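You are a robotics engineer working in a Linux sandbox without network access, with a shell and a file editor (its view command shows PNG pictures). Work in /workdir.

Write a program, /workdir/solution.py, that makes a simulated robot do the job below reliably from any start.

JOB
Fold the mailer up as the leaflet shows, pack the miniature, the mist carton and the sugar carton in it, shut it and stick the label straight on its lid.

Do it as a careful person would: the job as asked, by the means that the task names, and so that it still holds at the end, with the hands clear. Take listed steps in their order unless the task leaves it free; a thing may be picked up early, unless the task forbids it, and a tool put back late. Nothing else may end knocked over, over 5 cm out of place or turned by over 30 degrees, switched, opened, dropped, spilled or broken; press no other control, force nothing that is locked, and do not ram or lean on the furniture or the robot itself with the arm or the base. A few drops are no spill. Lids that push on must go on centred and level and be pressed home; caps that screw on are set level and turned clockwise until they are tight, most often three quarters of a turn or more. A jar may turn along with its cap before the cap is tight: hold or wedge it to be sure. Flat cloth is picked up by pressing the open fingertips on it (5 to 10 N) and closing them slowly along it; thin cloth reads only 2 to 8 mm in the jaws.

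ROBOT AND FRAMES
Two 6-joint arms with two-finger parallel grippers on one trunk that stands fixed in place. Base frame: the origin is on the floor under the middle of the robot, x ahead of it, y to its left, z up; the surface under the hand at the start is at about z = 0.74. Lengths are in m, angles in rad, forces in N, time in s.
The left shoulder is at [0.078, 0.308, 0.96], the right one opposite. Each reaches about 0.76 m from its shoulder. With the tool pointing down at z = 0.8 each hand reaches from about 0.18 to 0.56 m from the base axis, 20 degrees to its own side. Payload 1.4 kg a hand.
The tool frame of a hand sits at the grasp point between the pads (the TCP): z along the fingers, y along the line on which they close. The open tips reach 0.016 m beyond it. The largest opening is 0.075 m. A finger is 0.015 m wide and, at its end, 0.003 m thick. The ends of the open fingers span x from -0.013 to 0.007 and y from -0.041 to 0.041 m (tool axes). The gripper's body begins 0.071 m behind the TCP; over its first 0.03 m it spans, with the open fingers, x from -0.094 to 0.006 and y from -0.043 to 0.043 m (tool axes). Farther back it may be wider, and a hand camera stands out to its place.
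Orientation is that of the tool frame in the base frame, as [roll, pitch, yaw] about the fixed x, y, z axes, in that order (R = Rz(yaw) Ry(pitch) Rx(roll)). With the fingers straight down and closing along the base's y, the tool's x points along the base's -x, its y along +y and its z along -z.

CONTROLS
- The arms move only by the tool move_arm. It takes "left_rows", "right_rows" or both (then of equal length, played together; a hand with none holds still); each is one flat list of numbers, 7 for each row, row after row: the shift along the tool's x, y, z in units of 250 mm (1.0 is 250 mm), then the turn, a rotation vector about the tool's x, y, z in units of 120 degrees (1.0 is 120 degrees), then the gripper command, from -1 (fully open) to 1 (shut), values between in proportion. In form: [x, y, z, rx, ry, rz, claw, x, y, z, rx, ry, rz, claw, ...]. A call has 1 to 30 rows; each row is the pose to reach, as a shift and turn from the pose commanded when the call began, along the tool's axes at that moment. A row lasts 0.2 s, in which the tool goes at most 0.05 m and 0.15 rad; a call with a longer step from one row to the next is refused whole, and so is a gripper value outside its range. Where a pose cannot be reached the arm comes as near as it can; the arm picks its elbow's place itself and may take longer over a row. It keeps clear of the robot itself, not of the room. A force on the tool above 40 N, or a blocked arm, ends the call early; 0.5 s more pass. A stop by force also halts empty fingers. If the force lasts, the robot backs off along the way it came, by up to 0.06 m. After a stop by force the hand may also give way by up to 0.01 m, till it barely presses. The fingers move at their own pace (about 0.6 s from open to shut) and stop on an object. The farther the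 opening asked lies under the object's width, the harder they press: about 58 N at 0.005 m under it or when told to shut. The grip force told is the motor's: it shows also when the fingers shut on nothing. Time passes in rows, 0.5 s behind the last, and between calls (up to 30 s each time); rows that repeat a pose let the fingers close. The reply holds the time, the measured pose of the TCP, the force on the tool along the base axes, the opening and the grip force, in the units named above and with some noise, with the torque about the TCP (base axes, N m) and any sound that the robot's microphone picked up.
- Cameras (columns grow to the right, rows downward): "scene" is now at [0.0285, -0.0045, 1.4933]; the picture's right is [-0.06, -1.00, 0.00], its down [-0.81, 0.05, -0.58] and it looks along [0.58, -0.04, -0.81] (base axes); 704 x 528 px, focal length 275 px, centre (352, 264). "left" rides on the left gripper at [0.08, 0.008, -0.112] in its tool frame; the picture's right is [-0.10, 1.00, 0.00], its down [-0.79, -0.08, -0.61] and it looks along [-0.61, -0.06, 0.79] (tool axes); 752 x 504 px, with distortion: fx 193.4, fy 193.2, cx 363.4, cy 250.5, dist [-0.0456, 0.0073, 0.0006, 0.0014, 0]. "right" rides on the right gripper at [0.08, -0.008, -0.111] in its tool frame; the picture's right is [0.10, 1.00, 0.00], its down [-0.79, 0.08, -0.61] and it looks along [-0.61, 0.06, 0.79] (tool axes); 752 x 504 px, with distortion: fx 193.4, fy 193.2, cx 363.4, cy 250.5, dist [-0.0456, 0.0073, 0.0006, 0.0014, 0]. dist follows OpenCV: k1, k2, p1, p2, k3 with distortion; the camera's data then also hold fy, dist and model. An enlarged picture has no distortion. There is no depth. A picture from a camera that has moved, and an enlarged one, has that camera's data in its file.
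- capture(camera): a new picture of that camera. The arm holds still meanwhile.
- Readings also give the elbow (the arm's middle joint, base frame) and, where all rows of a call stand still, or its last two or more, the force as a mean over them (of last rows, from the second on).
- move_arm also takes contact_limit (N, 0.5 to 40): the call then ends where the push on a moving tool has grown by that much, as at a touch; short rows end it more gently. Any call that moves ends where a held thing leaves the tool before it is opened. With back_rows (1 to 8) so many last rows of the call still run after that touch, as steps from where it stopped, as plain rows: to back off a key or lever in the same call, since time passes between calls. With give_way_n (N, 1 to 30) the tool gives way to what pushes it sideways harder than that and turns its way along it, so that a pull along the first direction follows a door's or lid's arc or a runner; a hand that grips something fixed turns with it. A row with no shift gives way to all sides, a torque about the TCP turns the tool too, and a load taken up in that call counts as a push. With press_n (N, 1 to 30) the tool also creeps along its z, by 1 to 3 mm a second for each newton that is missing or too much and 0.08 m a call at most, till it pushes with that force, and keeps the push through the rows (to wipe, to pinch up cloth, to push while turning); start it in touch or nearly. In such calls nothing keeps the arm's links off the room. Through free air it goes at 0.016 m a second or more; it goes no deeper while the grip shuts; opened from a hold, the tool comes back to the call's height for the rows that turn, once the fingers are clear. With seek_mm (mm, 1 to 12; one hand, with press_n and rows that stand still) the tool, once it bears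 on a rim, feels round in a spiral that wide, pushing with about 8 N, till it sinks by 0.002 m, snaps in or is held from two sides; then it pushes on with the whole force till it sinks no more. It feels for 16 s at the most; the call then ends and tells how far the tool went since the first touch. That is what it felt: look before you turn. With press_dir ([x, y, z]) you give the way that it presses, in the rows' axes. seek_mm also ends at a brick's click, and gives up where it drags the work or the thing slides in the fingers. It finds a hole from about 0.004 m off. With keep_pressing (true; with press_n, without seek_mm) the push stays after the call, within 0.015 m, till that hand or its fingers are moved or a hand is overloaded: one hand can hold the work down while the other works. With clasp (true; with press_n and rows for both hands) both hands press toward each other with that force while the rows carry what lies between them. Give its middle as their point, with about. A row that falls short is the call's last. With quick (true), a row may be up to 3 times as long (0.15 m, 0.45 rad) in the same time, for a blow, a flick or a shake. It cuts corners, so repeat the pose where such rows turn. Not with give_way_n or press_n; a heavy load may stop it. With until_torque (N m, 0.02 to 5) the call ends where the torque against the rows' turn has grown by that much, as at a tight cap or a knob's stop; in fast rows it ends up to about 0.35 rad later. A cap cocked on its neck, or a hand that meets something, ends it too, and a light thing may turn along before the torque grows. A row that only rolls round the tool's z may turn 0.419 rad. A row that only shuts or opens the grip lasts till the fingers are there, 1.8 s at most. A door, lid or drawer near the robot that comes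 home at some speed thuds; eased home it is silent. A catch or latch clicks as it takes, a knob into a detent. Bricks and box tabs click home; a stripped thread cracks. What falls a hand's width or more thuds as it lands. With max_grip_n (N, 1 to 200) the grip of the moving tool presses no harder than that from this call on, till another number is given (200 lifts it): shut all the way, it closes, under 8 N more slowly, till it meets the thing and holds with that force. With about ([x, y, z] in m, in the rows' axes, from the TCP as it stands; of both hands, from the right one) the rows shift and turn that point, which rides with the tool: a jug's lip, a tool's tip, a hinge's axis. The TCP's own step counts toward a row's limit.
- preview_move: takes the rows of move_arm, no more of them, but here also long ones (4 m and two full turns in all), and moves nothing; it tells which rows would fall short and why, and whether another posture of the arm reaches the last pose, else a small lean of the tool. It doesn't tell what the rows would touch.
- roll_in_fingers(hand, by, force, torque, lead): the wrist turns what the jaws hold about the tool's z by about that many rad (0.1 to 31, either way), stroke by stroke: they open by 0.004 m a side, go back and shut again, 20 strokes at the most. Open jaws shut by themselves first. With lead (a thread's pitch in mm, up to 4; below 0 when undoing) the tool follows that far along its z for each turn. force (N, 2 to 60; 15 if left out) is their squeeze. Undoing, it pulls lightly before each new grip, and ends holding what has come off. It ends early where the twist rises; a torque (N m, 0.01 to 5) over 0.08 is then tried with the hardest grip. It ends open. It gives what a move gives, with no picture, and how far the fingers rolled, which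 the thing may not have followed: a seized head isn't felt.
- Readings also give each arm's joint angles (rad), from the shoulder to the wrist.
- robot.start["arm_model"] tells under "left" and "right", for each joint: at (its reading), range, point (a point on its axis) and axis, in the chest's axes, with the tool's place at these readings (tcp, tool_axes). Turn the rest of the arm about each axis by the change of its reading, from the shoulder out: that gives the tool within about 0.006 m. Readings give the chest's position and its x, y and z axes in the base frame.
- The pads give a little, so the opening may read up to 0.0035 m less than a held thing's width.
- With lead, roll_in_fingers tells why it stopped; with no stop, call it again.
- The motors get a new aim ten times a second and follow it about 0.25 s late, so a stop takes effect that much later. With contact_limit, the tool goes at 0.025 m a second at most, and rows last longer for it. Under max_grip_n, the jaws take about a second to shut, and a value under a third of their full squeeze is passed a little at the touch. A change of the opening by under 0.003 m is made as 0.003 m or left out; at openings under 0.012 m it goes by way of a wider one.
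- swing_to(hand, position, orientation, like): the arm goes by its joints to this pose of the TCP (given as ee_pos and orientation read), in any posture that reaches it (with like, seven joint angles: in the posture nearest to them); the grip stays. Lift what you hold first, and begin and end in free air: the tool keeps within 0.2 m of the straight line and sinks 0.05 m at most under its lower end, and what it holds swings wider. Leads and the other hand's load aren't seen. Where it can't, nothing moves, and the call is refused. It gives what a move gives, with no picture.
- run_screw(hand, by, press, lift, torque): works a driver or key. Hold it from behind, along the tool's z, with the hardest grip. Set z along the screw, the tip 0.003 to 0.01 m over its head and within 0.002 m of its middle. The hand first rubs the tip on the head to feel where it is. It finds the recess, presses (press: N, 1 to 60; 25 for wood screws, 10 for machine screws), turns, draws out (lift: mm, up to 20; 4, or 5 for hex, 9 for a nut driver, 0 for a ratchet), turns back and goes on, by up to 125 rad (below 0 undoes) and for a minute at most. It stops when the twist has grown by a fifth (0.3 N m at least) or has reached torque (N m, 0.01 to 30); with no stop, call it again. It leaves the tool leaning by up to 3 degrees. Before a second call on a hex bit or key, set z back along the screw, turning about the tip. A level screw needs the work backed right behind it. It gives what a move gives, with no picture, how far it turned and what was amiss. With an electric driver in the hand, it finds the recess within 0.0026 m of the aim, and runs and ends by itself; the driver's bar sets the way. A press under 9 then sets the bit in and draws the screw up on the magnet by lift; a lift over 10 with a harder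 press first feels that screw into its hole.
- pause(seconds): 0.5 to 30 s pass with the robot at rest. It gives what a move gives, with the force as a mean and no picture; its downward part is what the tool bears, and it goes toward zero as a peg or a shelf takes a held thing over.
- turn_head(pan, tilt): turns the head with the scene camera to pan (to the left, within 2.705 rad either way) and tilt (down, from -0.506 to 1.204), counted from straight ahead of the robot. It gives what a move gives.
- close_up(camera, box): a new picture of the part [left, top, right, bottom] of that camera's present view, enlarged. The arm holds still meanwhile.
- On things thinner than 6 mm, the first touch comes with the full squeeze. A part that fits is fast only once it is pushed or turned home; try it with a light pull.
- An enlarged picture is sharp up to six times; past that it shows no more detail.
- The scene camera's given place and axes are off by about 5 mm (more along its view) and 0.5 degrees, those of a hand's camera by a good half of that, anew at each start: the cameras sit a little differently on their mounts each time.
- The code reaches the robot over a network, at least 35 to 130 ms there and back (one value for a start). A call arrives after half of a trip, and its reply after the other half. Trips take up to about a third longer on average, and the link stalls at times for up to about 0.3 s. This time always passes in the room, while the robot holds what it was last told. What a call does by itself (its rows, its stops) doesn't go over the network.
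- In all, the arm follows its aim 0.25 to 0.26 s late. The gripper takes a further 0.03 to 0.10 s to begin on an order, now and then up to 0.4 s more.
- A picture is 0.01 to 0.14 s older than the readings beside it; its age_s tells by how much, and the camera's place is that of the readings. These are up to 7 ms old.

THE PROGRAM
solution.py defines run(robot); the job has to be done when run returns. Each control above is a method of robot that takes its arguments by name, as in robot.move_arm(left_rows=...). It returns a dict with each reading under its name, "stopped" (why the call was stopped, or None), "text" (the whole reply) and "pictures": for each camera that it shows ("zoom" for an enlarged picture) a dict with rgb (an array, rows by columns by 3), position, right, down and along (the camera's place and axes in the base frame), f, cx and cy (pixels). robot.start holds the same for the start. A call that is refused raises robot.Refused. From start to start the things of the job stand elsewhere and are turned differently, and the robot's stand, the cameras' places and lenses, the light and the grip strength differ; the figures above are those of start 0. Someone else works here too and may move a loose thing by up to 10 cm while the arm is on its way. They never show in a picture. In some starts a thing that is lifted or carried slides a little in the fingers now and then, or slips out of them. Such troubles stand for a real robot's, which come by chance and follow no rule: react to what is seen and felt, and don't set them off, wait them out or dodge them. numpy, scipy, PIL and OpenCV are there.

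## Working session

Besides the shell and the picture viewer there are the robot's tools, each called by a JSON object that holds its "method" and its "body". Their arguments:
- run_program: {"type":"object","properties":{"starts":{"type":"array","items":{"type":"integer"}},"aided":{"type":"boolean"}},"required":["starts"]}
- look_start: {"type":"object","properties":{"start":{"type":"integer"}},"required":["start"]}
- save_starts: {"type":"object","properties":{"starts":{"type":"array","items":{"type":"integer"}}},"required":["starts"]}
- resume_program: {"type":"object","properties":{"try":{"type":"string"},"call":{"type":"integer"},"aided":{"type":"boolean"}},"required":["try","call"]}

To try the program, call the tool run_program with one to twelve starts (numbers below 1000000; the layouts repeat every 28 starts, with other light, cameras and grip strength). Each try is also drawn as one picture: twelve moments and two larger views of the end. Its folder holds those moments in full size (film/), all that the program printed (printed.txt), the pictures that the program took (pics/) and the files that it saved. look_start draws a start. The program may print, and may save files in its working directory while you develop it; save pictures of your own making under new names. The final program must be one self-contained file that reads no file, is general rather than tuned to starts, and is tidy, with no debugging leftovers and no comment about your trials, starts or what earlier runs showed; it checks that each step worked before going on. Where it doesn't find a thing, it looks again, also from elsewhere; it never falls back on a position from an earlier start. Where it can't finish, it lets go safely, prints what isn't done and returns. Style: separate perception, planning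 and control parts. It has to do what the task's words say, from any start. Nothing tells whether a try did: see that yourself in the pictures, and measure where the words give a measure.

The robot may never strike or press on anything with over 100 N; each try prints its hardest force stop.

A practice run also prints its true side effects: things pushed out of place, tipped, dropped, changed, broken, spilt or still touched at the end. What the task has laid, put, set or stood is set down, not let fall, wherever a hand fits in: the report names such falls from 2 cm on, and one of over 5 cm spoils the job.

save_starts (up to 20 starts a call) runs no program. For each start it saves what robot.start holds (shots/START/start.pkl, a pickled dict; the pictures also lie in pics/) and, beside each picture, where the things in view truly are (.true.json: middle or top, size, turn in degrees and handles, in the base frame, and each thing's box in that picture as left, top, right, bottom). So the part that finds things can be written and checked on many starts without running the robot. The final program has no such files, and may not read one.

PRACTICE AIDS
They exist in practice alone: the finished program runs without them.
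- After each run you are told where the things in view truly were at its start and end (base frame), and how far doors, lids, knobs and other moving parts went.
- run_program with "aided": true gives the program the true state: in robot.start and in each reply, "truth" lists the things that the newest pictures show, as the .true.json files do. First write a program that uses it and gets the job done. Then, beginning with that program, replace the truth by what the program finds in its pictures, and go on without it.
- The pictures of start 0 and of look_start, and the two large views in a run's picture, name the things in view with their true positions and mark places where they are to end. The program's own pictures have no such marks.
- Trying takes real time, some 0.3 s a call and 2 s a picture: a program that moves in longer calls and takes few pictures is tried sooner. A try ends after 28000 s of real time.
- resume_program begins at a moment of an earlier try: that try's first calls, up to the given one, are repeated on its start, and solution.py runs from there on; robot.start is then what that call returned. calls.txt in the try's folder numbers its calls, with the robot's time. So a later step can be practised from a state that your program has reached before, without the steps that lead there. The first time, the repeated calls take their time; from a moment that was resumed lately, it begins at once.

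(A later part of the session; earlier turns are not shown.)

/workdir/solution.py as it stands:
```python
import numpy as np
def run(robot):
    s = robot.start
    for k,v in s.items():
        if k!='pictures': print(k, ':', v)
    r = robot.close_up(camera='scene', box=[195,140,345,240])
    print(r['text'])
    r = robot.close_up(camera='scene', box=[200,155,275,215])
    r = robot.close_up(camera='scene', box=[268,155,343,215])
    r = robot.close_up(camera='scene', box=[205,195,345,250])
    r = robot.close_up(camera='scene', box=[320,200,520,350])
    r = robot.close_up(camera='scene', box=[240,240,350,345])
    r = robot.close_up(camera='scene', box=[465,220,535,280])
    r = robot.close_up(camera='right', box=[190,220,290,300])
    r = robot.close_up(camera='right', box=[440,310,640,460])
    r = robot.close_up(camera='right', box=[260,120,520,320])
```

View /workdir/runs/002_start0/film.png

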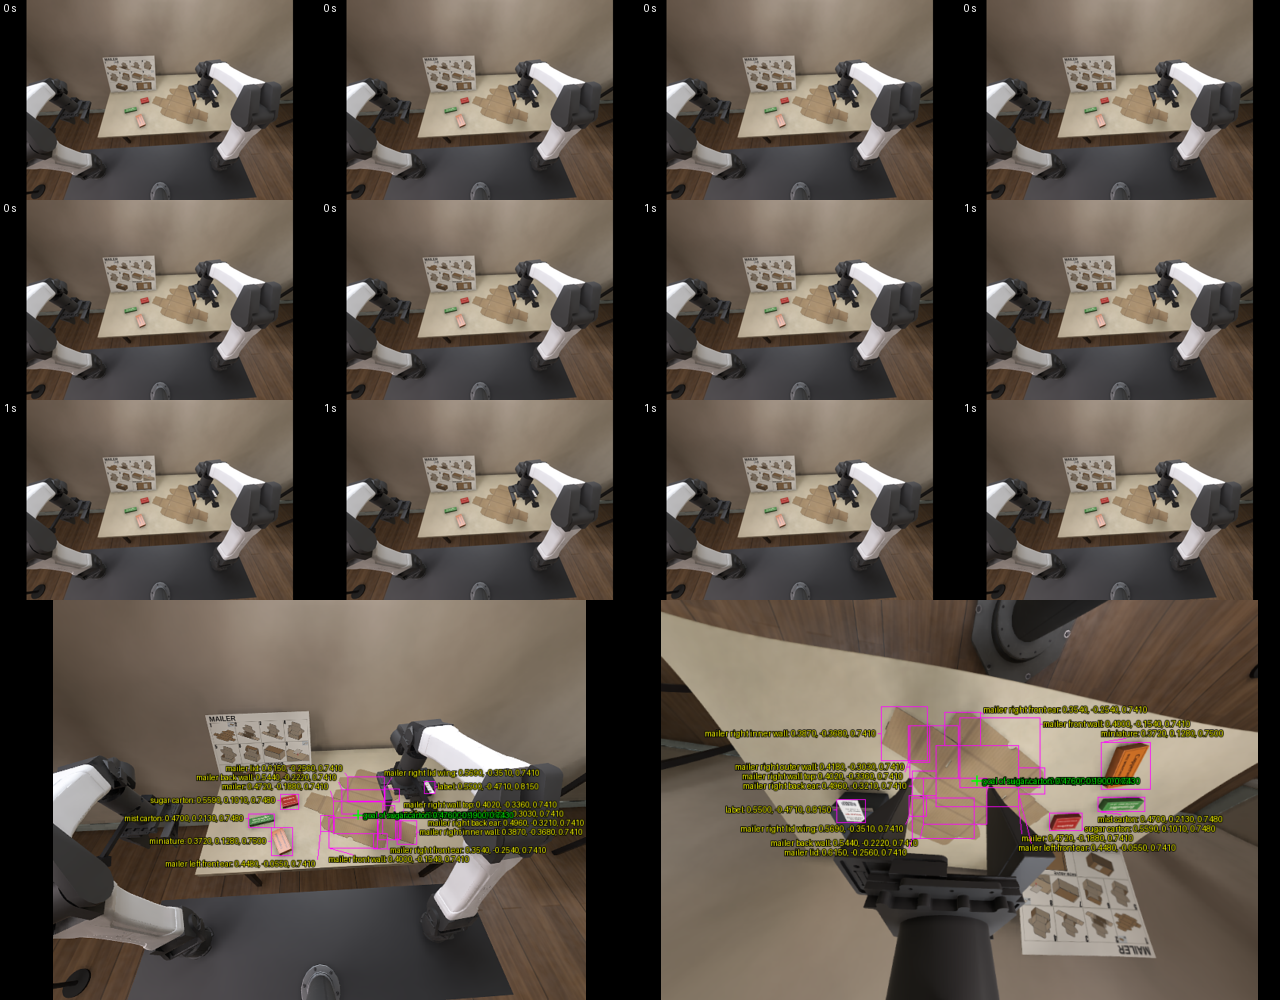

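View /workdir/runs/002_start0/pics/001_zoom.png

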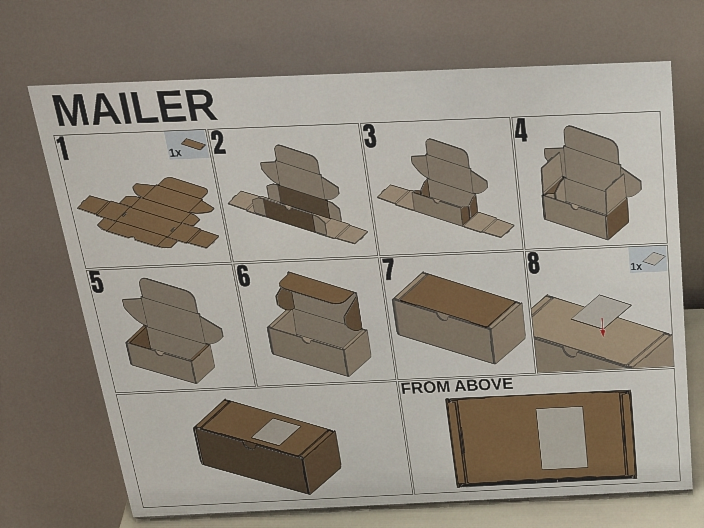

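View /workdir/runs/002_start0/pics/005_zoom.png

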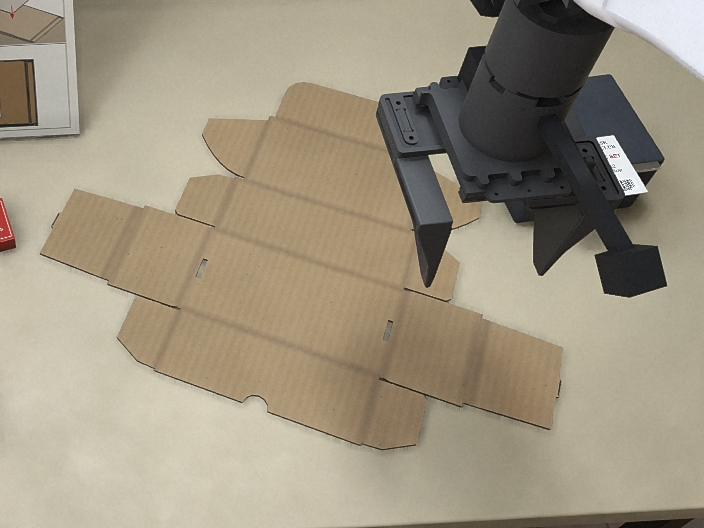

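View /workdir/runs/002_start0/pics/010_zoom.png

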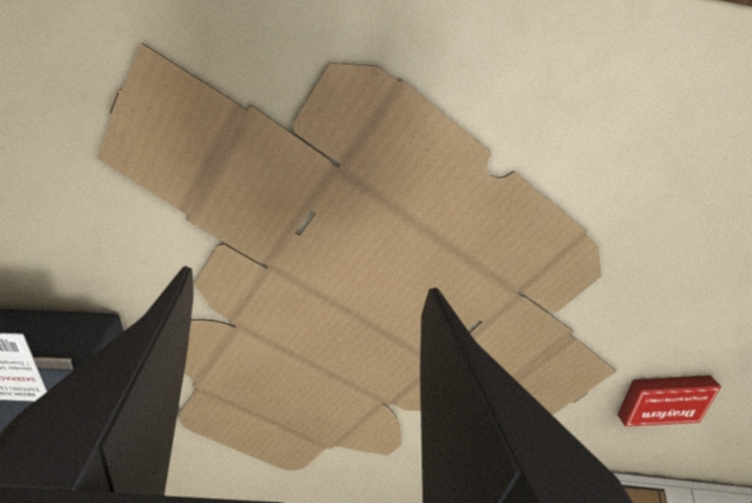

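View /workdir/runs/002_start0/pics/008_zoom.png

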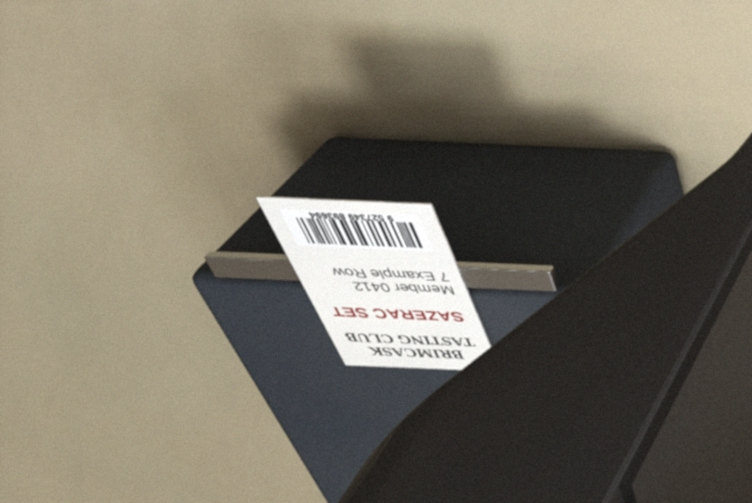

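View /workdir/runs/002_start0/pics/002_zoom.png

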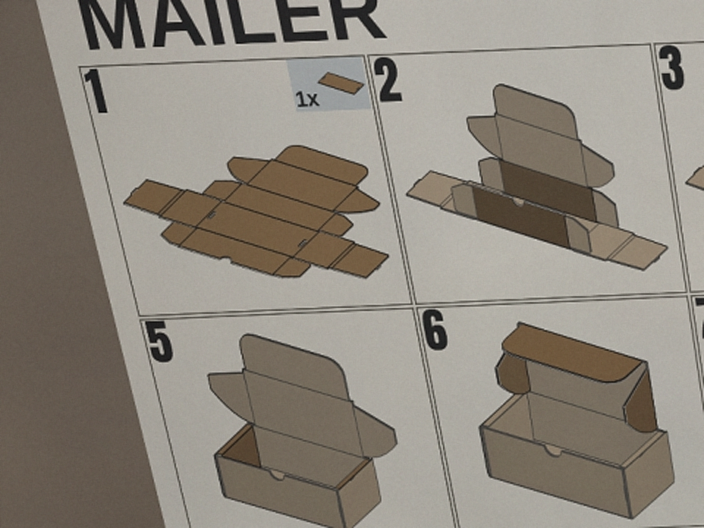

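View /workdir/runs/002_start0/pics/003_zoom.png

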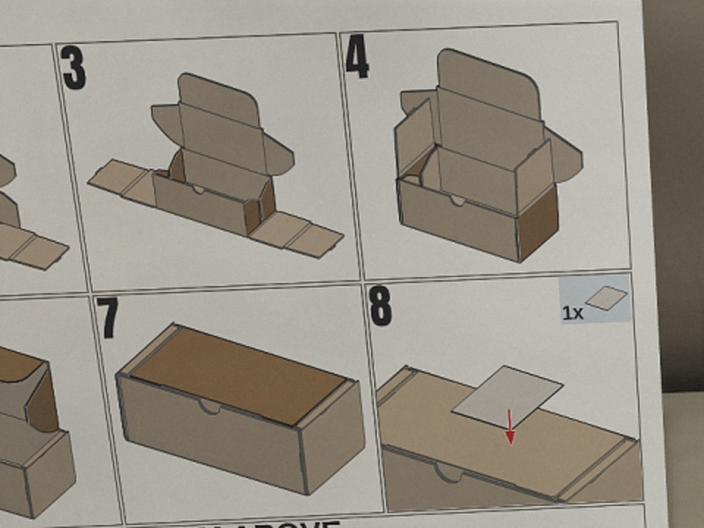

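```bash
cd /workdir; python3 -c "
import cv2,numpy as np,pickle,json
ims=[]
for i in range(20):
    s=pickle.load(open(f'shots/{i}/start.pkl','rb'))
    im=s['pictures']['scene']['rgb'][120:400,140:580]
    im=cv2.cvtColor(np.ascontiguousarray(im),cv2.COLOR_RGB2BGR)
    cv2.putText(im,str(i),(5,20),0,0.7,(0,255,255),2)
    ims.append(im)
    T={}
    for c in ['scene','right','left']:
        for t in json.load(open(f'shots/{i}/pics/000_{c}.true.json'))['things']: T[t['name']]=t
    print(i, ' | '.join(f\"{n} {t['centre']} {t.get('size')} {t.get('yaw')}\" for n,t in T.items() if 'size' in t and 'centre' in t))
cv2.imwrite('pics/all.png',np.vstack([np.hstack(ims[i*4:i*4+4]) for i in range(5)]))
"
```

```text
0 mailer [0.472, -0.188, 0.741] [0.186, 0.093, 0.003] -115.0 | miniature [0.372, 0.128, 0.75] [0.098, 0.048, 0.02] 23.0 | mist carton [0.47, 0.213, 0.748] [0.098, 0.03, 0.017] -78.0 | sugar carton [0.559, 0.101, 0.748] [0.07, 0.05, 0.016] -76.0 | label [0.55, -0.471, 0.815] [0.048, 0.066, 0.0] -84.0
1 mailer [0.46, 0.029, 0.741] [0.186, 0.093, 0.003] -130.0 | miniature [0.348, 0.379, 0.75] [0.098, 0.048, 0.02] 31.0 | mist carton [0.4, 0.246, 0.748] [0.098, 0.03, 0.017] -131.0 | sugar carton [0.54, 0.383, 0.748] [0.07, 0.05, 0.016] 162.0 | label [0.324, -0.419, 0.815] [0.048, 0.066, 0.0] -65.0
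2 mailer [0.399, -0.023, 0.741] [0.186, 0.093, 0.003] -119.0 | miniature [0.423, 0.415, 0.75] [0.098, 0.048, 0.02] -161.0 | mist carton [0.423, 0.266, 0.748] [0.098, 0.03, 0.017] -130.0 | sugar carton [0.566, 0.301, 0.748] [0.07, 0.05, 0.016] -48.0 | label [0.473, -0.344, 0.815] [0.048, 0.066, 0.0] -83.0
3 mailer [0.383, -0.1, 0.741] [0.186, 0.093, 0.003] -86.0 | miniature [0.369, 0.195, 0.75] [0.098, 0.048, 0.02] 48.0 | mist carton [0.461, 0.336, 0.748] [0.098, 0.03, 0.017] 161.0 | sugar carton [0.491, 0.13, 0.748] [0.07, 0.05, 0.016] -75.0 | label [0.389, -0.462, 0.815] [0.048, 0.066, 0.0] -103.0
4 mailer [0.42, -0.05, 0.741] [0.186, 0.093, 0.003] -95.0 | miniature [0.465, 0.323, 0.75] [0.098, 0.048, 0.02] -29.0 | mist carton [0.565, 0.154, 0.748] [0.098, 0.03, 0.017] 82.0 | sugar carton [0.587, 0.311, 0.748] [0.07, 0.05, 0.016] 28.0 | label [0.551, -0.352, 0.815] [0.048, 0.066, 0.0] -90.0
5 mailer [0.425, -0.045, 0.741] [0.186, 0.093, 0.003] -96.0 | miniature [0.374, 0.265, 0.75] [0.098, 0.048, 0.02] -5.0 | mist carton [0.59, 0.196, 0.748] [0.098, 0.03, 0.017] -11.0 | sugar carton [0.428, 0.373, 0.748] [0.07, 0.05, 0.016] 153.0 | label [0.407, -0.37, 0.815] [0.048, 0.066, 0.0] -101.0 | label feeder [0.456, -0.38, 0.777] [0.12, 0.118, 0.075] -101.0
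6 mailer [0.391, 0.004, 0.741] [0.186, 0.093, 0.003] -79.0 | miniature [0.311, 0.311, 0.75] [0.098, 0.048, 0.02] 66.0 | mist carton [0.449, 0.299, 0.748] [0.098, 0.03, 0.017] 33.0 | sugar carton [0.46, 0.407, 0.748] [0.07, 0.05, 0.016] -5.0 | label [0.321, -0.308, 0.815] [0.048, 0.066, 0.0] -105.0
7 mailer [0.372, -0.094, 0.742] [0.186, 0.093, 0.003] -81.0 | miniature [0.467, 0.265, 0.75] [0.098, 0.048, 0.02] 126.0 | mist carton [0.535, 0.118, 0.748] [0.098, 0.03, 0.017] -36.0 | sugar carton [0.367, 0.403, 0.748] [0.07, 0.05, 0.016] -176.0 | label [0.418, -0.403, 0.815] [0.048, 0.066, 0.0] -61.0 | label feeder [0.462, -0.379, 0.777] [0.12, 0.118, 0.075] -61.0
8 mailer [0.329, -0.158, 0.741] [0.186, 0.093, 0.003] -113.0 | miniature [0.333, 0.326, 0.75] [0.098, 0.048, 0.02] -147.0 | mist carton [0.526, -0.019, 0.748] [0.098, 0.03, 0.017] 43.0 | sugar carton [0.511, 0.215, 0.748] [0.07, 0.05, 0.016] -66.0 | label [0.478, -0.415, 0.815] [0.048, 0.066, 0.0] -77.0
9 mailer [0.407, -0.098, 0.741] [0.186, 0.093, 0.003] -96.0 | miniature [0.366, 0.369, 0.75] [0.098, 0.048, 0.02] 95.0 | mist carton [0.528, 0.111, 0.748] [0.098, 0.03, 0.017] 109.0 | sugar carton [0.615, 0.227, 0.748] [0.07, 0.05, 0.016] 146.0 | label [0.493, -0.399, 0.815] [0.048, 0.066, 0.0] -69.0
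10 mailer [0.439, -0.134, 0.741] [0.186, 0.093, 0.003] -78.0 | miniature [0.385, 0.201, 0.75] [0.098, 0.048, 0.02] 15.0 | mist carton [0.488, 0.098, 0.748] [0.098, 0.03, 0.017] -52.0 | sugar carton [0.575, 0.228, 0.748] [0.07, 0.05, 0.016] 60.0 | label [0.611, -0.446, 0.815] [0.048, 0.066, 0.0] -118.0
11 mailer [0.357, -0.059, 0.741] [0.186, 0.093, 0.003] 57.0 | miniature [0.247, 0.242, 0.75] [0.098, 0.048, 0.02] 112.0 | mist carton [0.348, 0.162, 0.748] [0.098, 0.03, 0.017] -57.0 | sugar carton [0.371, 0.279, 0.748] [0.07, 0.05, 0.016] -129.0 | label [0.27, -0.424, 0.815] [0.048, 0.066, 0.0] -57.0
12 mailer [0.431, -0.013, 0.741] [0.186, 0.093, 0.003] -156.0 | miniature [0.331, 0.285, 0.75] [0.098, 0.048, 0.02] 52.0 | mist carton [0.57, 0.229, 0.748] [0.098, 0.03, 0.017] -79.0 | sugar carton [0.447, 0.347, 0.748] [0.07, 0.05, 0.016] 77.0 | label [0.321, -0.432, 0.815] [0.048, 0.066, 0.0] -67.0
13 mailer [0.528, -0.081, 0.741] [0.186, 0.093, 0.003] 136.0 | miniature [0.613, 0.236, 0.75] [0.098, 0.048, 0.02] -25.0 | mist carton [0.6, 0.396, 0.748] [0.098, 0.03, 0.017] 134.0 | sugar carton [0.415, 0.289, 0.748] [0.07, 0.05, 0.016] -25.0 | label [0.441, -0.363, 0.815] [0.048, 0.066, 0.0] -94.0
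14 mailer [0.388, -0.042, 0.741] [0.186, 0.093, 0.003] -101.0 | miniature [0.346, 0.261, 0.75] [0.098, 0.048, 0.02] 169.0 | mist carton [0.539, 0.128, 0.748] [0.098, 0.03, 0.017] -150.0 | sugar carton [0.463, 0.273, 0.748] [0.07, 0.05, 0.016] 73.0 | label [0.547, -0.418, 0.815] [0.048, 0.066, 0.0] -63.0
15 mailer [0.467, -0.038, 0.741] [0.186, 0.093, 0.003] -80.0 | miniature [0.458, 0.294, 0.75] [0.098, 0.048, 0.02] -175.0 | mist carton [0.582, 0.298, 0.748] [0.098, 0.03, 0.017] 65.0 | sugar carton [0.638, 0.41, 0.748] [0.07, 0.05, 0.016] -8.0 | label [0.384, -0.379, 0.815] [0.048, 0.066, 0.0] -93.0 | label feeder [0.434, -0.382, 0.777] [0.12, 0.118, 0.075] -93.0
16 mailer [0.246, -0.065, 0.741] [0.186, 0.093, 0.003] -89.0 | miniature [0.422, 0.177, 0.75] [0.098, 0.048, 0.02] -100.0 | mist carton [0.47, 0.319, 0.748] [0.098, 0.03, 0.017] -76.0 | sugar carton [0.509, 0.121, 0.748] [0.07, 0.05, 0.016] -7.0 | label [0.31, -0.408, 0.815] [0.048, 0.066, 0.0] -61.0
17 mailer [0.29, -0.065, 0.741] [0.186, 0.093, 0.003] -95.0 | miniature [0.416, 0.206, 0.75] [0.098, 0.048, 0.02] -114.0 | mist carton [0.286, 0.259, 0.748] [0.098, 0.03, 0.017] -9.0 | sugar carton [0.22, 0.12, 0.748] [0.07, 0.05, 0.016] 94.0 | label [0.299, -0.44, 0.815] [0.048, 0.066, 0.0] -81.0
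18 mailer [0.381, -0.032, 0.741] [0.186, 0.093, 0.003] -90.0 | miniature [0.473, 0.344, 0.75] [0.098, 0.048, 0.02] -97.0 | mist carton [0.583, 0.349, 0.748] [0.098, 0.03, 0.017] -86.0 | sugar carton [0.518, 0.231, 0.748] [0.07, 0.05, 0.016] 171.0 | label [0.421, -0.379, 0.815] [0.048, 0.066, 0.0] -108.0
19 mailer [0.452, -0.044, 0.741] [0.186, 0.093, 0.003] -133.0 | miniature [0.367, 0.164, 0.75] [0.098, 0.048, 0.02] 99.0 | mist carton [0.422, 0.283, 0.748] [0.098, 0.03, 0.017] -138.0 | sugar carton [0.488, 0.193, 0.748] [0.07, 0.05, 0.016] -178.0 | label [0.437, -0.493, 0.815] [0.048, 0.066, 0.0] -76.0 | label feeder [0.485, -0.481, 0.777] [0.12, 0.118, 0.075] -76.0
```

View /workdir/pics/all.png

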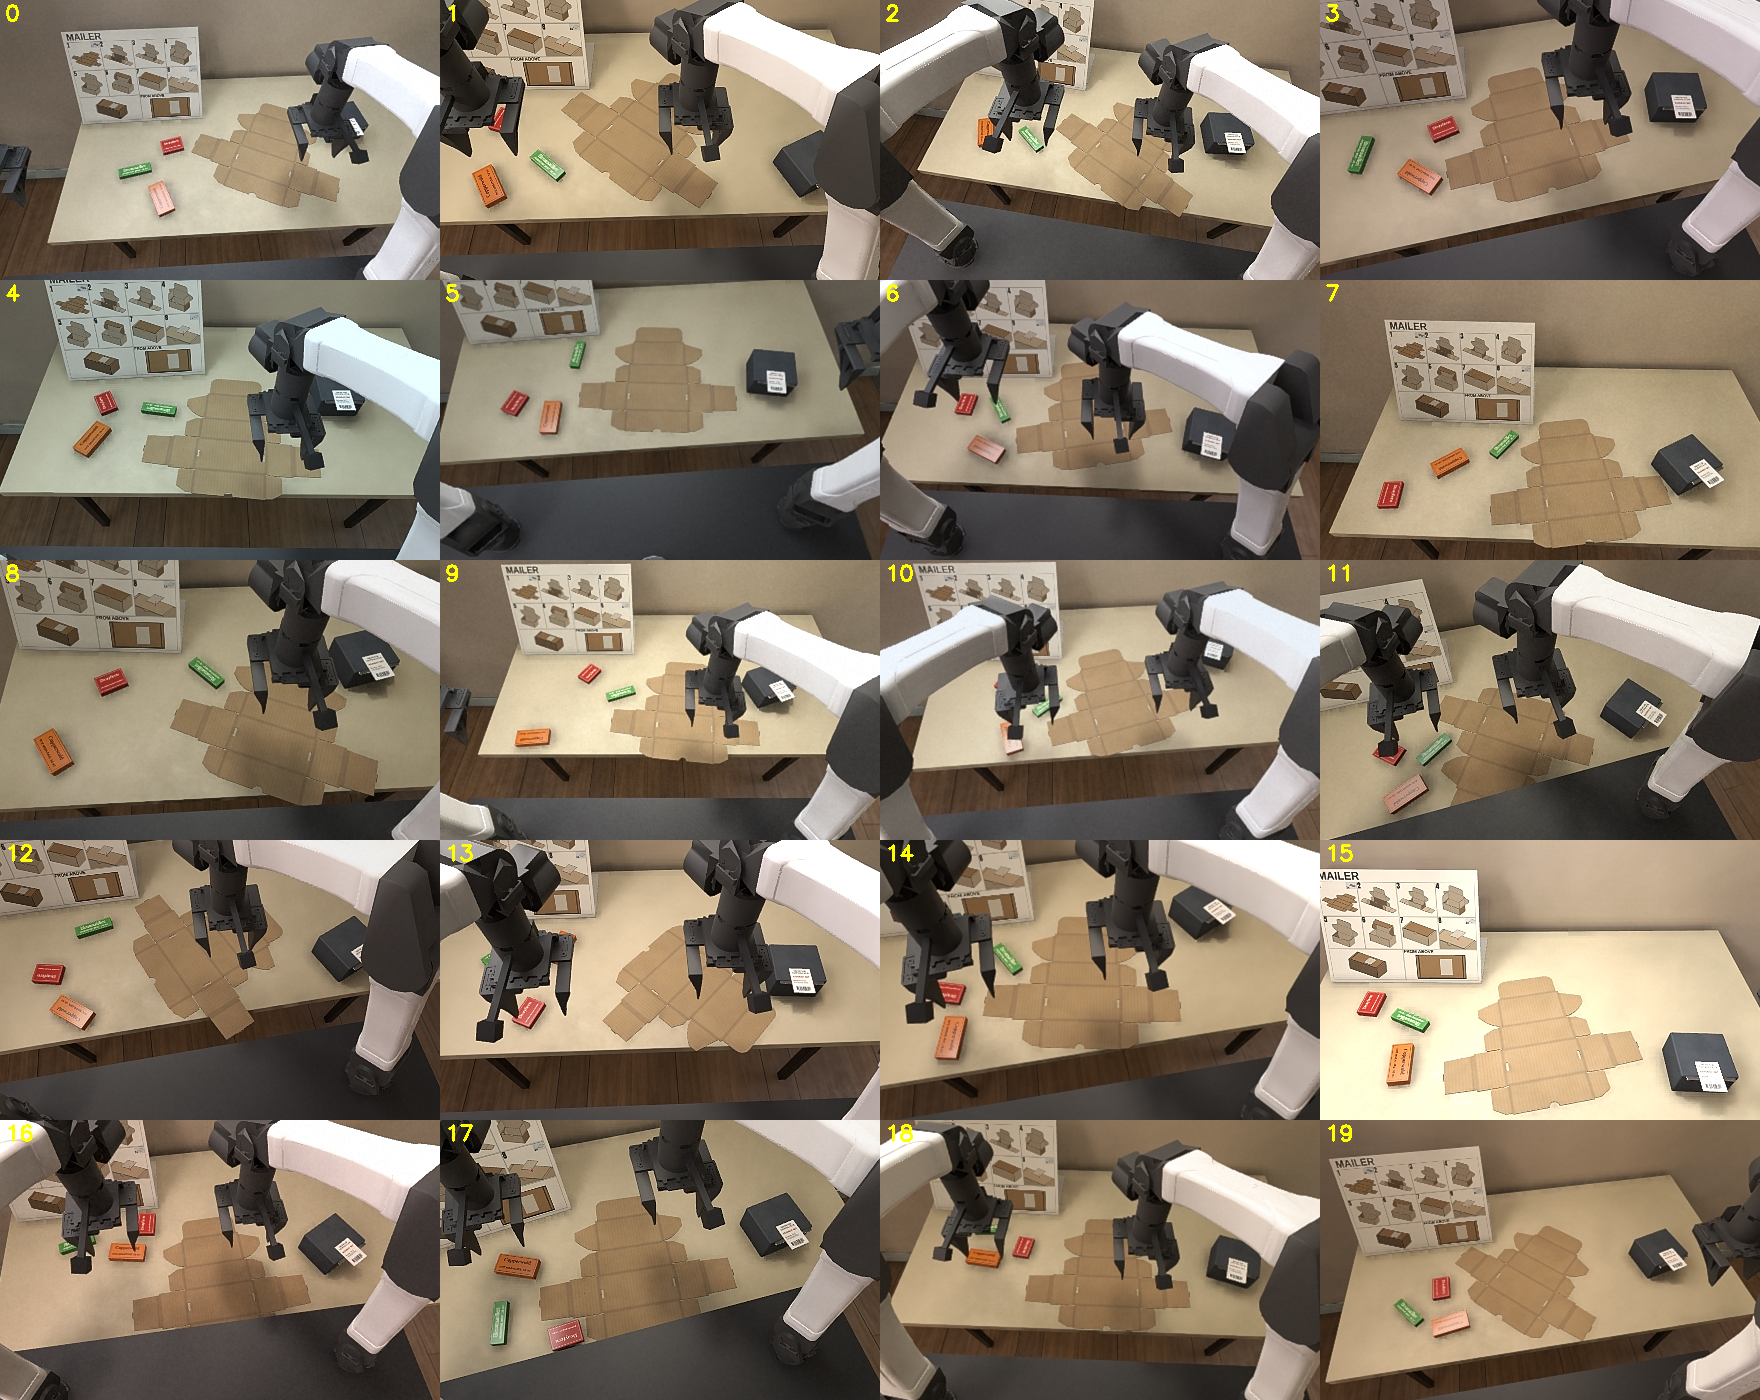

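```bash
cd /workdir; cat > dev/base.py <<'EOF'
import time
import numpy as np
import cv2
from scipy.spatial.transform import Rotation as Rot

np.set_printoptions(precision=4, suppress=True, linewidth=170)
HANDS = ('left', 'right')
DOWN = np.array([[-1., 0, 0], [0, 1, 0], [0, 0, -1]])


def rotv(v):
    return cv2.Rodrigues(np.asarray(v, float))[0]


def logv(R):
    return Rot.from_matrix(R).as_rotvec()


def rx(d): return rotv([np.radians(d), 0, 0])
def ry(d): return rotv([0, np.radians(d), 0])
def rz(d): return rotv([0, 0, np.radians(d)])
def V(*a): return np.array(a, float)


class Rig:
    def __init__(self, robot):
        self.robot = robot
        self.last = robot.start
        self.cmd = {h: self.pose(h) for h in HANDS}
        self.grip = {h: self.last[h + '_gripper_width'] for h in HANDS}

    def pose(self, h):
        return (np.array(self.last[h + '_ee_pos'], float),
                Rot.from_euler('xyz', self.last[h + '_orientation']).as_matrix())

    def rows(self, h, poses):
        p0, R0 = self.cmd[h]
        out = []
        for p, R, w in poses:
            out += list(R0.T @ (p - p0) / 0.25) + list(logv(R0.T @ R) / np.radians(120)) + [float(np.clip(1 - w / 0.0375, -1, 1))]
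        return [float(v) for v in out]

    def play(self, paths, **kw):
        n = len(next(iter(paths.values())))
        for i in range(0, n, 30):
            args = {h + '_rows': self.rows(h, p[i:i + 30]) for h, p in paths.items()}
            self.last = self.robot.move_arm(**args, **kw)
            for h, p in paths.items():
                q = p[i:i + 30][-1]
                self.cmd[h] = (q[0], q[1]); self.grip[h] = q[2]
            if self.last['stopped']:
                for h in paths:
                    self.cmd[h] = self.pose(h)
                break
        return self.last

    def go(self, step=0.03, turn=0.13, n=None, opts={}, **goals):
        """goals: hand -> list of (p, R, w); None keeps the value."""
        m = max(len(g) for g in goals.values())
        cur = {h: (*self.cmd[h], self.grip[h]) for h in goals}
        paths = {h: [] for h in goals}
        for k in range(m):
            nxt = {}
            for h, g in goals.items():
                t = g[min(k, len(g) - 1)]
                nxt[h] = tuple(c if v is None else (np.asarray(v, float) if i < 2 else v) for i, (c, v) in enumerate(zip(cur[h], t)))
            cnt = n or 1
            for h in goals:
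                cnt = max(cnt, int(np.ceil(np.linalg.norm(nxt[h][0] - cur[h][0]) / step)),
                          int(np.ceil(np.linalg.norm(logv(cur[h][1].T @ nxt[h][1])) / turn)))
            for h in goals:
                (p, R, w), (p1, R1, w1) = cur[h], nxt[h]
                d = logv(R.T @ R1)
                for j in range(1, cnt + 1):
                    s = j / cnt
                    paths[h].append((p + s * (p1 - p), R @ rotv(s * d), w + s * (w1 - w)))
            cur = nxt
        return self.play(paths, **opts)

    def report(self, h, tag=''):
        p, R = self.pose(h)
        print(tag, h, 't', self.last['t'], 'p', p, 'err mm', np.round((p - self.cmd[h][0]) * 1000, 1), 'rot', np.round(np.degrees(logv(R @ self.cmd[h][1].T)), 1),
              'F', self.last[h + '_contact_force'], 'w', self.last[h + '_gripper_width'], 'q', self.last[h + '_joint angles'], self.last['stopped'] or '')
EOF
cat > dev/mk.sh <<'EOF'
#!/bin/bash
cd /workdir; cat "$@" > solution.py; python3 -m py_compile solution.py
EOF
chmod +x dev/mk.sh
cat > dev/e1.py <<'EOF'

def run(robot):
    g = Rig(robot)
    t0=time.time()
    r = g.go(right=[(V(0.30,-0.35,0.95), DOWN, 0.075)], left=[(V(0.30,0.35,0.95), DOWN, 0.075)])
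    print(time.time()-t0, r['text'], list(r['pictures'].keys()), list(r.keys()))
    g.report('right'); g.report('left')
    r = robot.capture(camera='scene'); print(time.time()-t0, r['text'][-300:], list(r.keys()))
    for k,(p,R,w) in enumerate([(V(0.40,-0.1,0.90),DOWN,0.075),(V(0.40,-0.1,0.85),DOWN,0.075),(V(0.45,-0.15,0.85),DOWN,0.0),(V(0.40,-0.10,0.85),DOWN,0.0),
               (V(0.40,-0.10,0.85),rx(30)@DOWN,0.0),(V(0.40,-0.10,0.85),rx(60)@DOWN,0.0),(V(0.40,-0.10,0.85),ry(-40)@DOWN,0.0),(V(0.40,-0.10,0.85),ry(30)@DOWN,0.0),
               (V(0.30,-0.20,0.85),DOWN,0.0),(V(0.50,-0.20,0.85),DOWN,0.0),(V(0.50,-0.20,0.85),rz(80)@DOWN,0.0),(V(0.50,-0.20,0.85),rz(-80)@DOWN,0.0)]):
        g.go(right=[(p,R,w)]); g.report('right', k)
        r=robot.capture(camera='right')
        print(time.time()-t0)
    # gripper views: fingers level, seen from above
    for R,w in [(ry(-60)@DOWN,0.075),(ry(-60)@DOWN@rz(90),0.075),(ry(-60)@DOWN@rz(90),0.0),(ry(-60)@DOWN,0.0)]:
        g.go(right=[(V(0.45,-0.08,1.05),R,w)]); g.report('right')
        r=robot.capture(camera='scene')
        c=r['pictures']['scene']
        d=g.pose('right')[0]-g.pose('right')[1][:,2]*0.05-c['position']
        u=c['cx']+c['f']*(d@c['right'])/(d@c['along']); v=c['cy']+c['f']*(d@c['down'])/(d@c['along'])
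        robot.close_up(camera='scene',box=[int(u-80),int(v-60),int(u+80),int(v+60)])
EOF
dev/mk.sh dev/base.py dev/e1.py
```

```text
(no output)
```

{"method": "run_program", "body": {"starts": [5]}}

```text
start 5: the program ran to its end; ended at 41 s after 38 calls; force stops 0; side effects: none; picture: runs/003_start5/film.png
truly, at the start (base frame, m): mailer middle [0.425, -0.045, 0.741], turned -96.0 degrees; miniature middle [0.374, 0.265, 0.75], turned -5.0 degrees; mailer inside top [0.429, -0.046, 0.743], turned -96.0 degrees; mist carton middle [0.59, 0.196, 0.748], turned -11.0 degrees; sugar carton middle [0.428, 0.373, 0.748], turned 153.0 degrees; label middle [0.407, -0.37, 0.815], turned -101.0 degrees; label feeder middle [0.456, -0.38, 0.777], turned -101.0 degrees; mailer right inner wall middle [0.405, -0.244, 0.741], turned to -0.0 degrees (shut 90.0, open 0.0); mailer right wall top middle [0.409, -0.208, 0.741], turned to -0.0 degrees (shut 90.0, open 0.0); mailer right front ear middle [0.336, -0.147, 0.741], turned to -0.0 degrees (shut 90.0, open 0.0); mailer right outer wall middle [0.412, -0.172, 0.741], turned to -0.0 degrees (shut 90.0, open 0.0); mailer right back ear middle [0.492, -0.163, 0.741], turned to 0.0 degrees (shut 90.0, open 0.0)
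truly, at the end (base frame, m): mailer middle [0.425, -0.045, 0.741], turned -96.0 degrees; miniature middle [0.374, 0.265, 0.75], turned -5.0 degrees; mailer inside top [0.429, -0.046, 0.743], turned -96.0 degrees; mist carton middle [0.59, 0.196, 0.748], turned -11.0 degrees; sugar carton middle [0.428, 0.373, 0.748], turned 153.0 degrees; label middle [0.407, -0.37, 0.815], turned -101.0 degrees; mailer front wall middle [0.345, -0.037, 0.741], turned to 0.0 degrees (shut 90.0, open 0.0); mailer right outer wall middle [0.412, -0.172, 0.741], turned to -0.0 degrees (shut 90.0, open 0.0); mailer left inner wall middle [0.444, 0.154, 0.741], turned to -0.0 degrees (shut 90.0, open 0.0); mailer back wall middle [0.505, -0.053, 0.741], turned to -0.0 degrees (shut 90.0, open 0.0); mailer right front ear middle [0.336, -0.147, 0.741], turned to -0.0 degrees (shut 90.0, open 0.0); mailer right back ear middle [0.492, -0.163, 0.741], turned to 0.0 degrees (shut 90.0, open 0.0); mailer right wall top middle [0.409, -0.208, 0.741], turned to -0.0 degrees (shut 90.0, open 0.0); mailer left wall top middle [0.441, 0.118, 0.741], turned to -0.0 degrees (shut 90.0, open 0.0); mailer right inner wall middle [0.405, -0.244, 0.741], turned to -0.0 degrees (shut 90.0, open 0.0); mailer left front ear middle [0.358, 0.072, 0.741], turned to -0.0 degrees (shut 90.0, open 0.0)
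truly, parts that move: mailer right inner wall turns from 90 (shut) to 0 (open) degrees: -0 at the start, -0 to -0 on the way, -0 at the end; mailer right wall top turns from 90 (shut) to 0 (open) degrees: -0 at the start, -0 to -0 on the way, -0 at the end; mailer right front ear turns from 90 (shut) to 0 (open) degrees: -0 at the start, -0 to -0 on the way, -0 at the end; mailer right outer wall turns from 90 (shut) to 0 (open) degrees: -0 at the start, -0 to -0 on the way, -0 at the end; mailer right back ear turns from 90 (shut) to 0 (open) degrees: 0 at the start, 0 to 0 on the way, 0 at the end; mailer left inner wall turns from 90 (shut) to 0 (open) degrees: -0 at the start, -0 to -0 on the way, -0 at the end; mailer left wall top turns from 90 (shut) to 0 (open) degrees: -0 at the start, -0 to -0 on the way, -0 at the end; mailer left front ear turns from 90 (shut) to 0 (open) degrees: -0 at the start, -0 to -0 on the way, -0 at the end
 0.4494 -0.1471  0.8532] err mm [-0.6  2.9  3.2] rot [ 0.4 -0.4  0.1] F [-3.9, -1.6, -0.5] w 0.0 q [0.339, 0.805, 0.0, 1.204, 1.124, 1.567, 0.337] 
6.350810766220093
3 right t 8.4 p [ 0.3995 -0.1005  0.846 ] err mm [-0.5 -0.5 -4. ] rot [-0.1  0.8  0.3] F [1.5, 0.6, -0.3] w 0.0 q [0.478, 0.719, 0.0, 1.384, 1.051, 1.566, 0.473] 
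7.695483684539795
4 right t 10.2 p [ 0.3984 -0.0991  0.8455] err mm [-1.6  0.9 -4.5] rot [-0.8  0.7 -0.3] F [1.4, 0.8, 0.1] w 0.0 q [0.302, 0.588, 0.0, 1.702, 0.695, 1.084, 0.349] 
9.286023378372192
5 right t 11.9 p [ 0.4007 -0.0984  0.854 ] err mm [0.7 1.6 4. ] rot [-0.5 -0.4  0.2] F [0.1, 0.0, 0.3] w 0.0 q [0.15, 0.637, 0.0, 1.869, 0.384, 0.552, 0.284] 
10.746446132659912
6 right t 14.6 p [ 0.3995 -0.1017  0.8507] err mm [-0.5 -1.7  0.7] rot [0.2 0.6 0.2] F [0.2, -0.1, 0.4] w 0.0 q [0.635, 0.255, 0.0, 2.176, 0.122, 1.953, 0.517] 
12.793701887130737
7 right t 17.1 p [ 0.3992 -0.0986  0.8518] err mm [-0.8  1.4  1.8] rot [ -0.1 -11.6   0.2] F [-0.9, -0.2, -0.7] w 0.0 q [0.436, 1.045, 0.0, 0.867, 1.522, 1.44, 0.414] 
14.851573705673218
8 right t 18.8 p [ 0.3002 -0.1973  0.8298] err mm [  0.2   2.7 -20.2] rot [  0.2 -10.2  -0.1] F [1.0, 1.1, -0.4] w 0.0 q [0.382, 0.14, 0.0, 2.295, 0.541, 1.634, 0.379] 
16.357264280319214
9 right t 20.9 p [ 0.4963 -0.1999  0.871 ] err mm [-3.7  0.1 21. ] rot [ -0.1 -11.3  -0.1] F [-3.1, -0.4, -0.2] w 0.0 q [0.222, 0.724, 0.0, 1.255, 0.969, 1.616, 0.218] 
18.17659854888916
10 right t 23.8 p [ 0.4968 -0.2023  0.8627] err mm [-3.2 -2.3 12.7] rot [ 0.1 -9.8 -0.9] F [2.1, 1.1, -0.1] w 0.0 q [0.326, 0.672, 0.0, 1.403, 0.904, 1.625, -1.058] 
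20.423708200454712
11 right t 28.9 p [ 0.4956 -0.1988  0.8631] err mm [-4.4  1.2 13.1] rot [-0.1 -9.8  0.8] F [2.6, -0.3, 0.5] w 0.0 q [0.14, 0.592, 0.0, 1.532, 0.848, 1.595, 1.518] 
24.054834842681885
 right t 32.4 p [ 0.4138 -0.0807  1.0517] err mm [-36.2  -0.7   1.7] rot [-0.1 -9.9 -0.5] F [1.7, 0.1, -0.1] w 0.0748 q [0.805, -0.108, 0.0, 2.068, 0.098, 2.321, 0.347] 
 right t 35.9 p [ 0.4121 -0.0787  1.0547] err mm [-37.9   1.3   4.7] rot [ -0.7 -10.4   0.2] F [0.7, 0.3, 0.9] w 0.0748 q [0.737, -0.244, 0.0, 2.349, -0.086, 2.258, 1.854] 
 right t 37.3 p [ 0.4119 -0.0793  1.0533] err mm [-38.1   0.7   3.3] rot [ -0.4 -10.5   0.2] F [0.2, 0.4, 0.1] w 0.0 q [0.735, -0.246, 0.0, 2.36, -0.096, 2.255, 1.857] 
 right t 40.9 p [ 0.4106 -0.0818  1.054 ] err mm [-39.4  -1.8   4. ] rot [  0.8 -10.6  -0.2] F [-0.6, -2.0, -0.4] w 0.0 q [0.806, -0.131, 0.0, 2.093, 0.077, 2.316, 0.346]
```

```bash
cd /workdir; d=$(ls -d runs/* | tail -1); echo $d; cat $d/printed.txt | cut -c1-600; ls $d/pics | grep png | tr '\n' ' '
```

```text
runs/003_start5
1.0298075675964355 t: 2.0
left_ee_pos: [0.3003, 0.3527, 0.9482]
left_orientation: [-3.138, -0.012, 3.142]
left_contact_force: [0.7, 0.3, 0.4]
left_moment: [-0.01, -0.02, -0.07]
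left_gripper_width: 0.0751
left_gripper_force: 0.0
left_joint angles: [-0.185, 0.086, 0.0, 1.864, 1.204, 1.569, -0.185]
left_elbow: [0.1019, 0.3078, 1.223]
right_ee_pos: [0.3005, -0.3503, 0.952]
right_orientation: [-3.136, 0.004, 3.142]
right_contact_force: [-0.2, 0.1, 0.8]
right_moment: [0.03, 0.03, 0.03]
right_gripper_width: 0.0751
right_gripper_force: 0.1
right_joint angles: [-0.173, 0.066, 0.0, 1.868, 1.204, 1.574, -0.173]
right_elbow: [0.097, -0.306, 1.2229]
left joints allow a turn about the tool's z of: [1.92, -2.269]
right joints allow a turn about the tool's z of: [2.269, -1.92]
chest position: [0.0, 0.0, 0.9598]
chest axes: [[1.0, 0.0, 0.0], [0.0, 1.0, 0.0], [0.0, 0.0, 1.0]]
head pan, tilt: [-0.072, 1.157] [] ['stopped', 'text', 't', 'left_ee_pos', 'left_orientation', 'left_contact_force', 'left_moment', 'left_gripper_width', 'left_gripper_force', 'left_joint angles', 'left_elbow', 'right_ee_pos', 'right_orientation', 'right_contact_force', 'right_moment', 'right_gripper_width', 'right_gripper_force', 'right_joint angles', 'right_elbow', "left joints allow a turn about the tool's z of", "right joints allow a turn about the tool's z of", 'chest position', 'chest axes', 'head pan, tilt', 'pictures']
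 right t 2.0 p [ 0.3005 -0.3503  0.952 ] err mm [ 0.5 -0.3  2. ] rot [-0.3 -0.2  0. ] F [-0.2, 0.1, 0.8] w 0.0751 q [-0.173, 0.066, 0.0, 1.868, 1.204, 1.574, -0.173] 
 left t 2.0 p [0.3003 0.3527 0.9482] err mm [ 0.3  2.7 -1.8] rot [-0.2  0.7  0. ] F [0.7, 0.3, 0.4] w 0.0751 q [-0.185, 0.086, 0.0, 1.864, 1.204, 1.569, -0.185] 
1.5657234191894531 taken ['stopped', 'text', 'taken', 'pictures']
0 right t 4.7 p [ 0.3993 -0.1002  0.903 ] err mm [-0.7 -0.2  3. ] rot [ 0.5 -0.2  0.1] F [-2.1, -1.2, -1.3] w 0.0751 q [0.478, 0.649, 0.0, 1.267, 1.216, 1.564, 0.476] 
3.6197874546051025
1 right t 5.8 p [ 0.4028 -0.0977  0.8561] err mm [2.8 2.3 6.1] rot [ 0.7 -0.5  0.1] F [-0.1, 0.3, -0.1] w 0.0751 q [0.48, 0.698, 0.0, 1.375, 1.056, 1.564, 0.478] 
4.928012371063232
2 right t 7.1 p [ 0.4494 -0.1471  0.8532] err mm [-0.6  2.9  3.2] rot [ 0.4 -0.4  0.1] F [-3.9, -1.6, -0.5] w 0.0 q [0.339, 0.805, 0.0, 1.204, 1.124, 1.567, 0.337] 
6.350810766220093
3 right t 8.4 p [ 0.3995 -0.1005  0.846 ] err mm [-0.5 -0.5 -4. ] rot [-0.1  0.8  0.3] F [1.5, 0.6, -0.3] w 0.0 q [0.478, 0.719, 0.0, 1.384, 1.051, 1.566, 0.473] 
7.695483684539795
4 right t 10.2 p [ 0.3984 -0.0991  0.8455] err mm [-1.6  0.9 -4.5] rot [-0.8  0.7 -0.3] F [1.4, 0.8, 0.1] w 0.0 q [0.302, 0.588, 0.0, 1.702, 0.695, 1.084, 0.349] 
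9.286023378372192
5 right t 11.9 p [ 0.4007 -0.0984  0.854 ] err mm [0.7 1.6 4. ] rot [-0.5 -0.4  0.2] F [0.1, 0.0, 0.3] w 0.0 q [0.15, 0.637, 0.0, 1.869, 0.384, 0.552, 0.284] 
10.746446132659912
6 right t 14.6 p [ 0.3995 -0.1017  0.8507] err mm [-0.5 -1.7  0.7] rot [0.2 0.6 0.2] F [0.2, -0.1, 0.4] w 0.0 q [0.635, 0.255, 0.0, 2.176, 0.122, 1.953, 0.517] 
12.793701887130737
7 right t 17.1 p [ 0.3992 -0.0986  0.8518] err mm [-0.8  1.4  1.8] rot [ -0.1 -11.6   0.2] F [-0.9, -0.2, -0.7] w 0.0 q [0.436, 1.045, 0.0, 0.867, 1.522, 1.44, 0.414] 
14.851573705673218
8 right t 18.8 p [ 0.3002 -0.1973  0.8298] err mm [  0.2   2.7 -20.2] rot [  0.2 -10.2  -0.1] F [1.0, 1.1, -0.4] w 0.0 q [0.382, 0.14, 0.0, 2.295, 0.541, 1.634, 0.379] 
16.357264280319214
9 right t 20.9 p [ 0.4963 -0.1999  0.871 ] err mm [-3.7  0.1 21. ] rot [ -0.1 -11.3  -0.1] F [-3.1, -0.4, -0.2] w 0.0 q [0.222, 0.724, 0.0, 1.255, 0.969, 1.616, 0.218] 
18.17659854888916
10 right t 23.8 p [ 0.4968 -0.2023  0.8627] err mm [-3.2 -2.3 12.7] rot [ 0.1 -9.8 -0.9] F [2.1, 1.1, -0.1] w 0.0 q [0.326, 0.672, 0.0, 1.403, 0.904, 1.625, -1.058] 
20.423708200454712
11 right t 28.9 p [ 0.4956 -0.1988  0.8631] err mm [-4.4  1.2 13.1] rot [-0.1 -9.8  0.8] F [2.6, -0.3, 0.5] w 0.0 q [0.14, 0.592, 0.0, 1.532, 0.848, 1.595, 1.518] 
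24.054834842681885
 right t 32.4 p [ 0.4138 -0.0807  1.0517] err mm [-36.2  -0.7   1.7] rot [-0.1 -9.9 -0.5] F [1.7, 0.1, -0.1] w 0.0748 q [0.805, -0.108, 0.0, 2.068, 0.098, 2.321, 0.347] 
 right t 35.9 p [ 0.4121 -0.0787  1.0547] err mm [-37.9   1.3   4.7] rot [ -0.7 -10.4   0.2] F [0.7, 0.3, 0.9] w 0.0748 q [0.737, -0.244, 0.0, 2.349, -0.086, 2.258, 1.854] 
 right t 37.3 p [ 0.4119 -0.0793  1.0533] err mm [-38.1   0.7   3.3] rot [ -0.4 -10.5   0.2] F [0.2, 0.4, 0.1] w 0.0 q [0.735, -0.246, 0.0, 2.36, -0.096, 2.255, 1.857] 
 right t 40.9 p [ 0.4106 -0.0818  1.054 ] err mm [-39.4  -1.8   4. ] rot [  0.8 -10.6  -0.2] F [-0.6, -2.0, -0.4] w 0.0 q [0.806, -0.131, 0.0, 2.093, 0.077, 2.316, 0.346] 
000_left.png 000_right.png 000_scene.png 002_scene.png 004_right.png 006_right.png 009_right.png 011_right.png 013_right.png 015_right.png 018_right.png 020_right.png 022_right.png 025_right.png 027_right.png 030_right.png 032_scene.png 033_zoom.png 035_scene.png 036_zoom.png 038_scene.png 039_zoom.png 041_scene.png 042_zoom.png 
```

```bash
cd /workdir; cat > dev/mont.py <<'EOF'
import sys,cv2,numpy as np
def mont(files,cols,out='pics/m.png',w=None,crop=None):
    ims=[]
    for f in files:
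        im=cv2.imread(f) if isinstance(f,str) else f
        if crop: im=im[crop[1]:crop[3],crop[0]:crop[2]]
        if w: im=cv2.resize(im,(w,int(im.shape[0]*w/im.shape[1])),interpolation=cv2.INTER_AREA)
        im=im.copy()
        if isinstance(f,str): cv2.putText(im,f.split('/')[-1][:-4],(4,16),0,0.5,(0,255,255),1)
        ims.append(im)
    H=max(i.shape[0] for i in ims);W=max(i.shape[1] for i in ims)
    rows=(len(ims)+cols-1)//cols
    o=np.zeros((rows*H,cols*W,3),np.uint8)
    for k,i in enumerate(ims): o[k//cols*H:k//cols*H+i.shape[0],k%cols*W:k%cols*W+i.shape[1]]=i
    cv2.imwrite(out,o)
if __name__=='__main__':
    mont(sys.argv[3:],int(sys.argv[1]),w=int(sys.argv[2]) or None)
EOF
python3 dev/mont.py 2 0 runs/003_start5/pics/0*_zoom.png; python3 -c "
import cv2
im=cv2.imread('pics/m.png'); cv2.imwrite('pics/m.png',(255*(im/255.)**0.6).astype('uint8'))"
```

```text
(no output)
```

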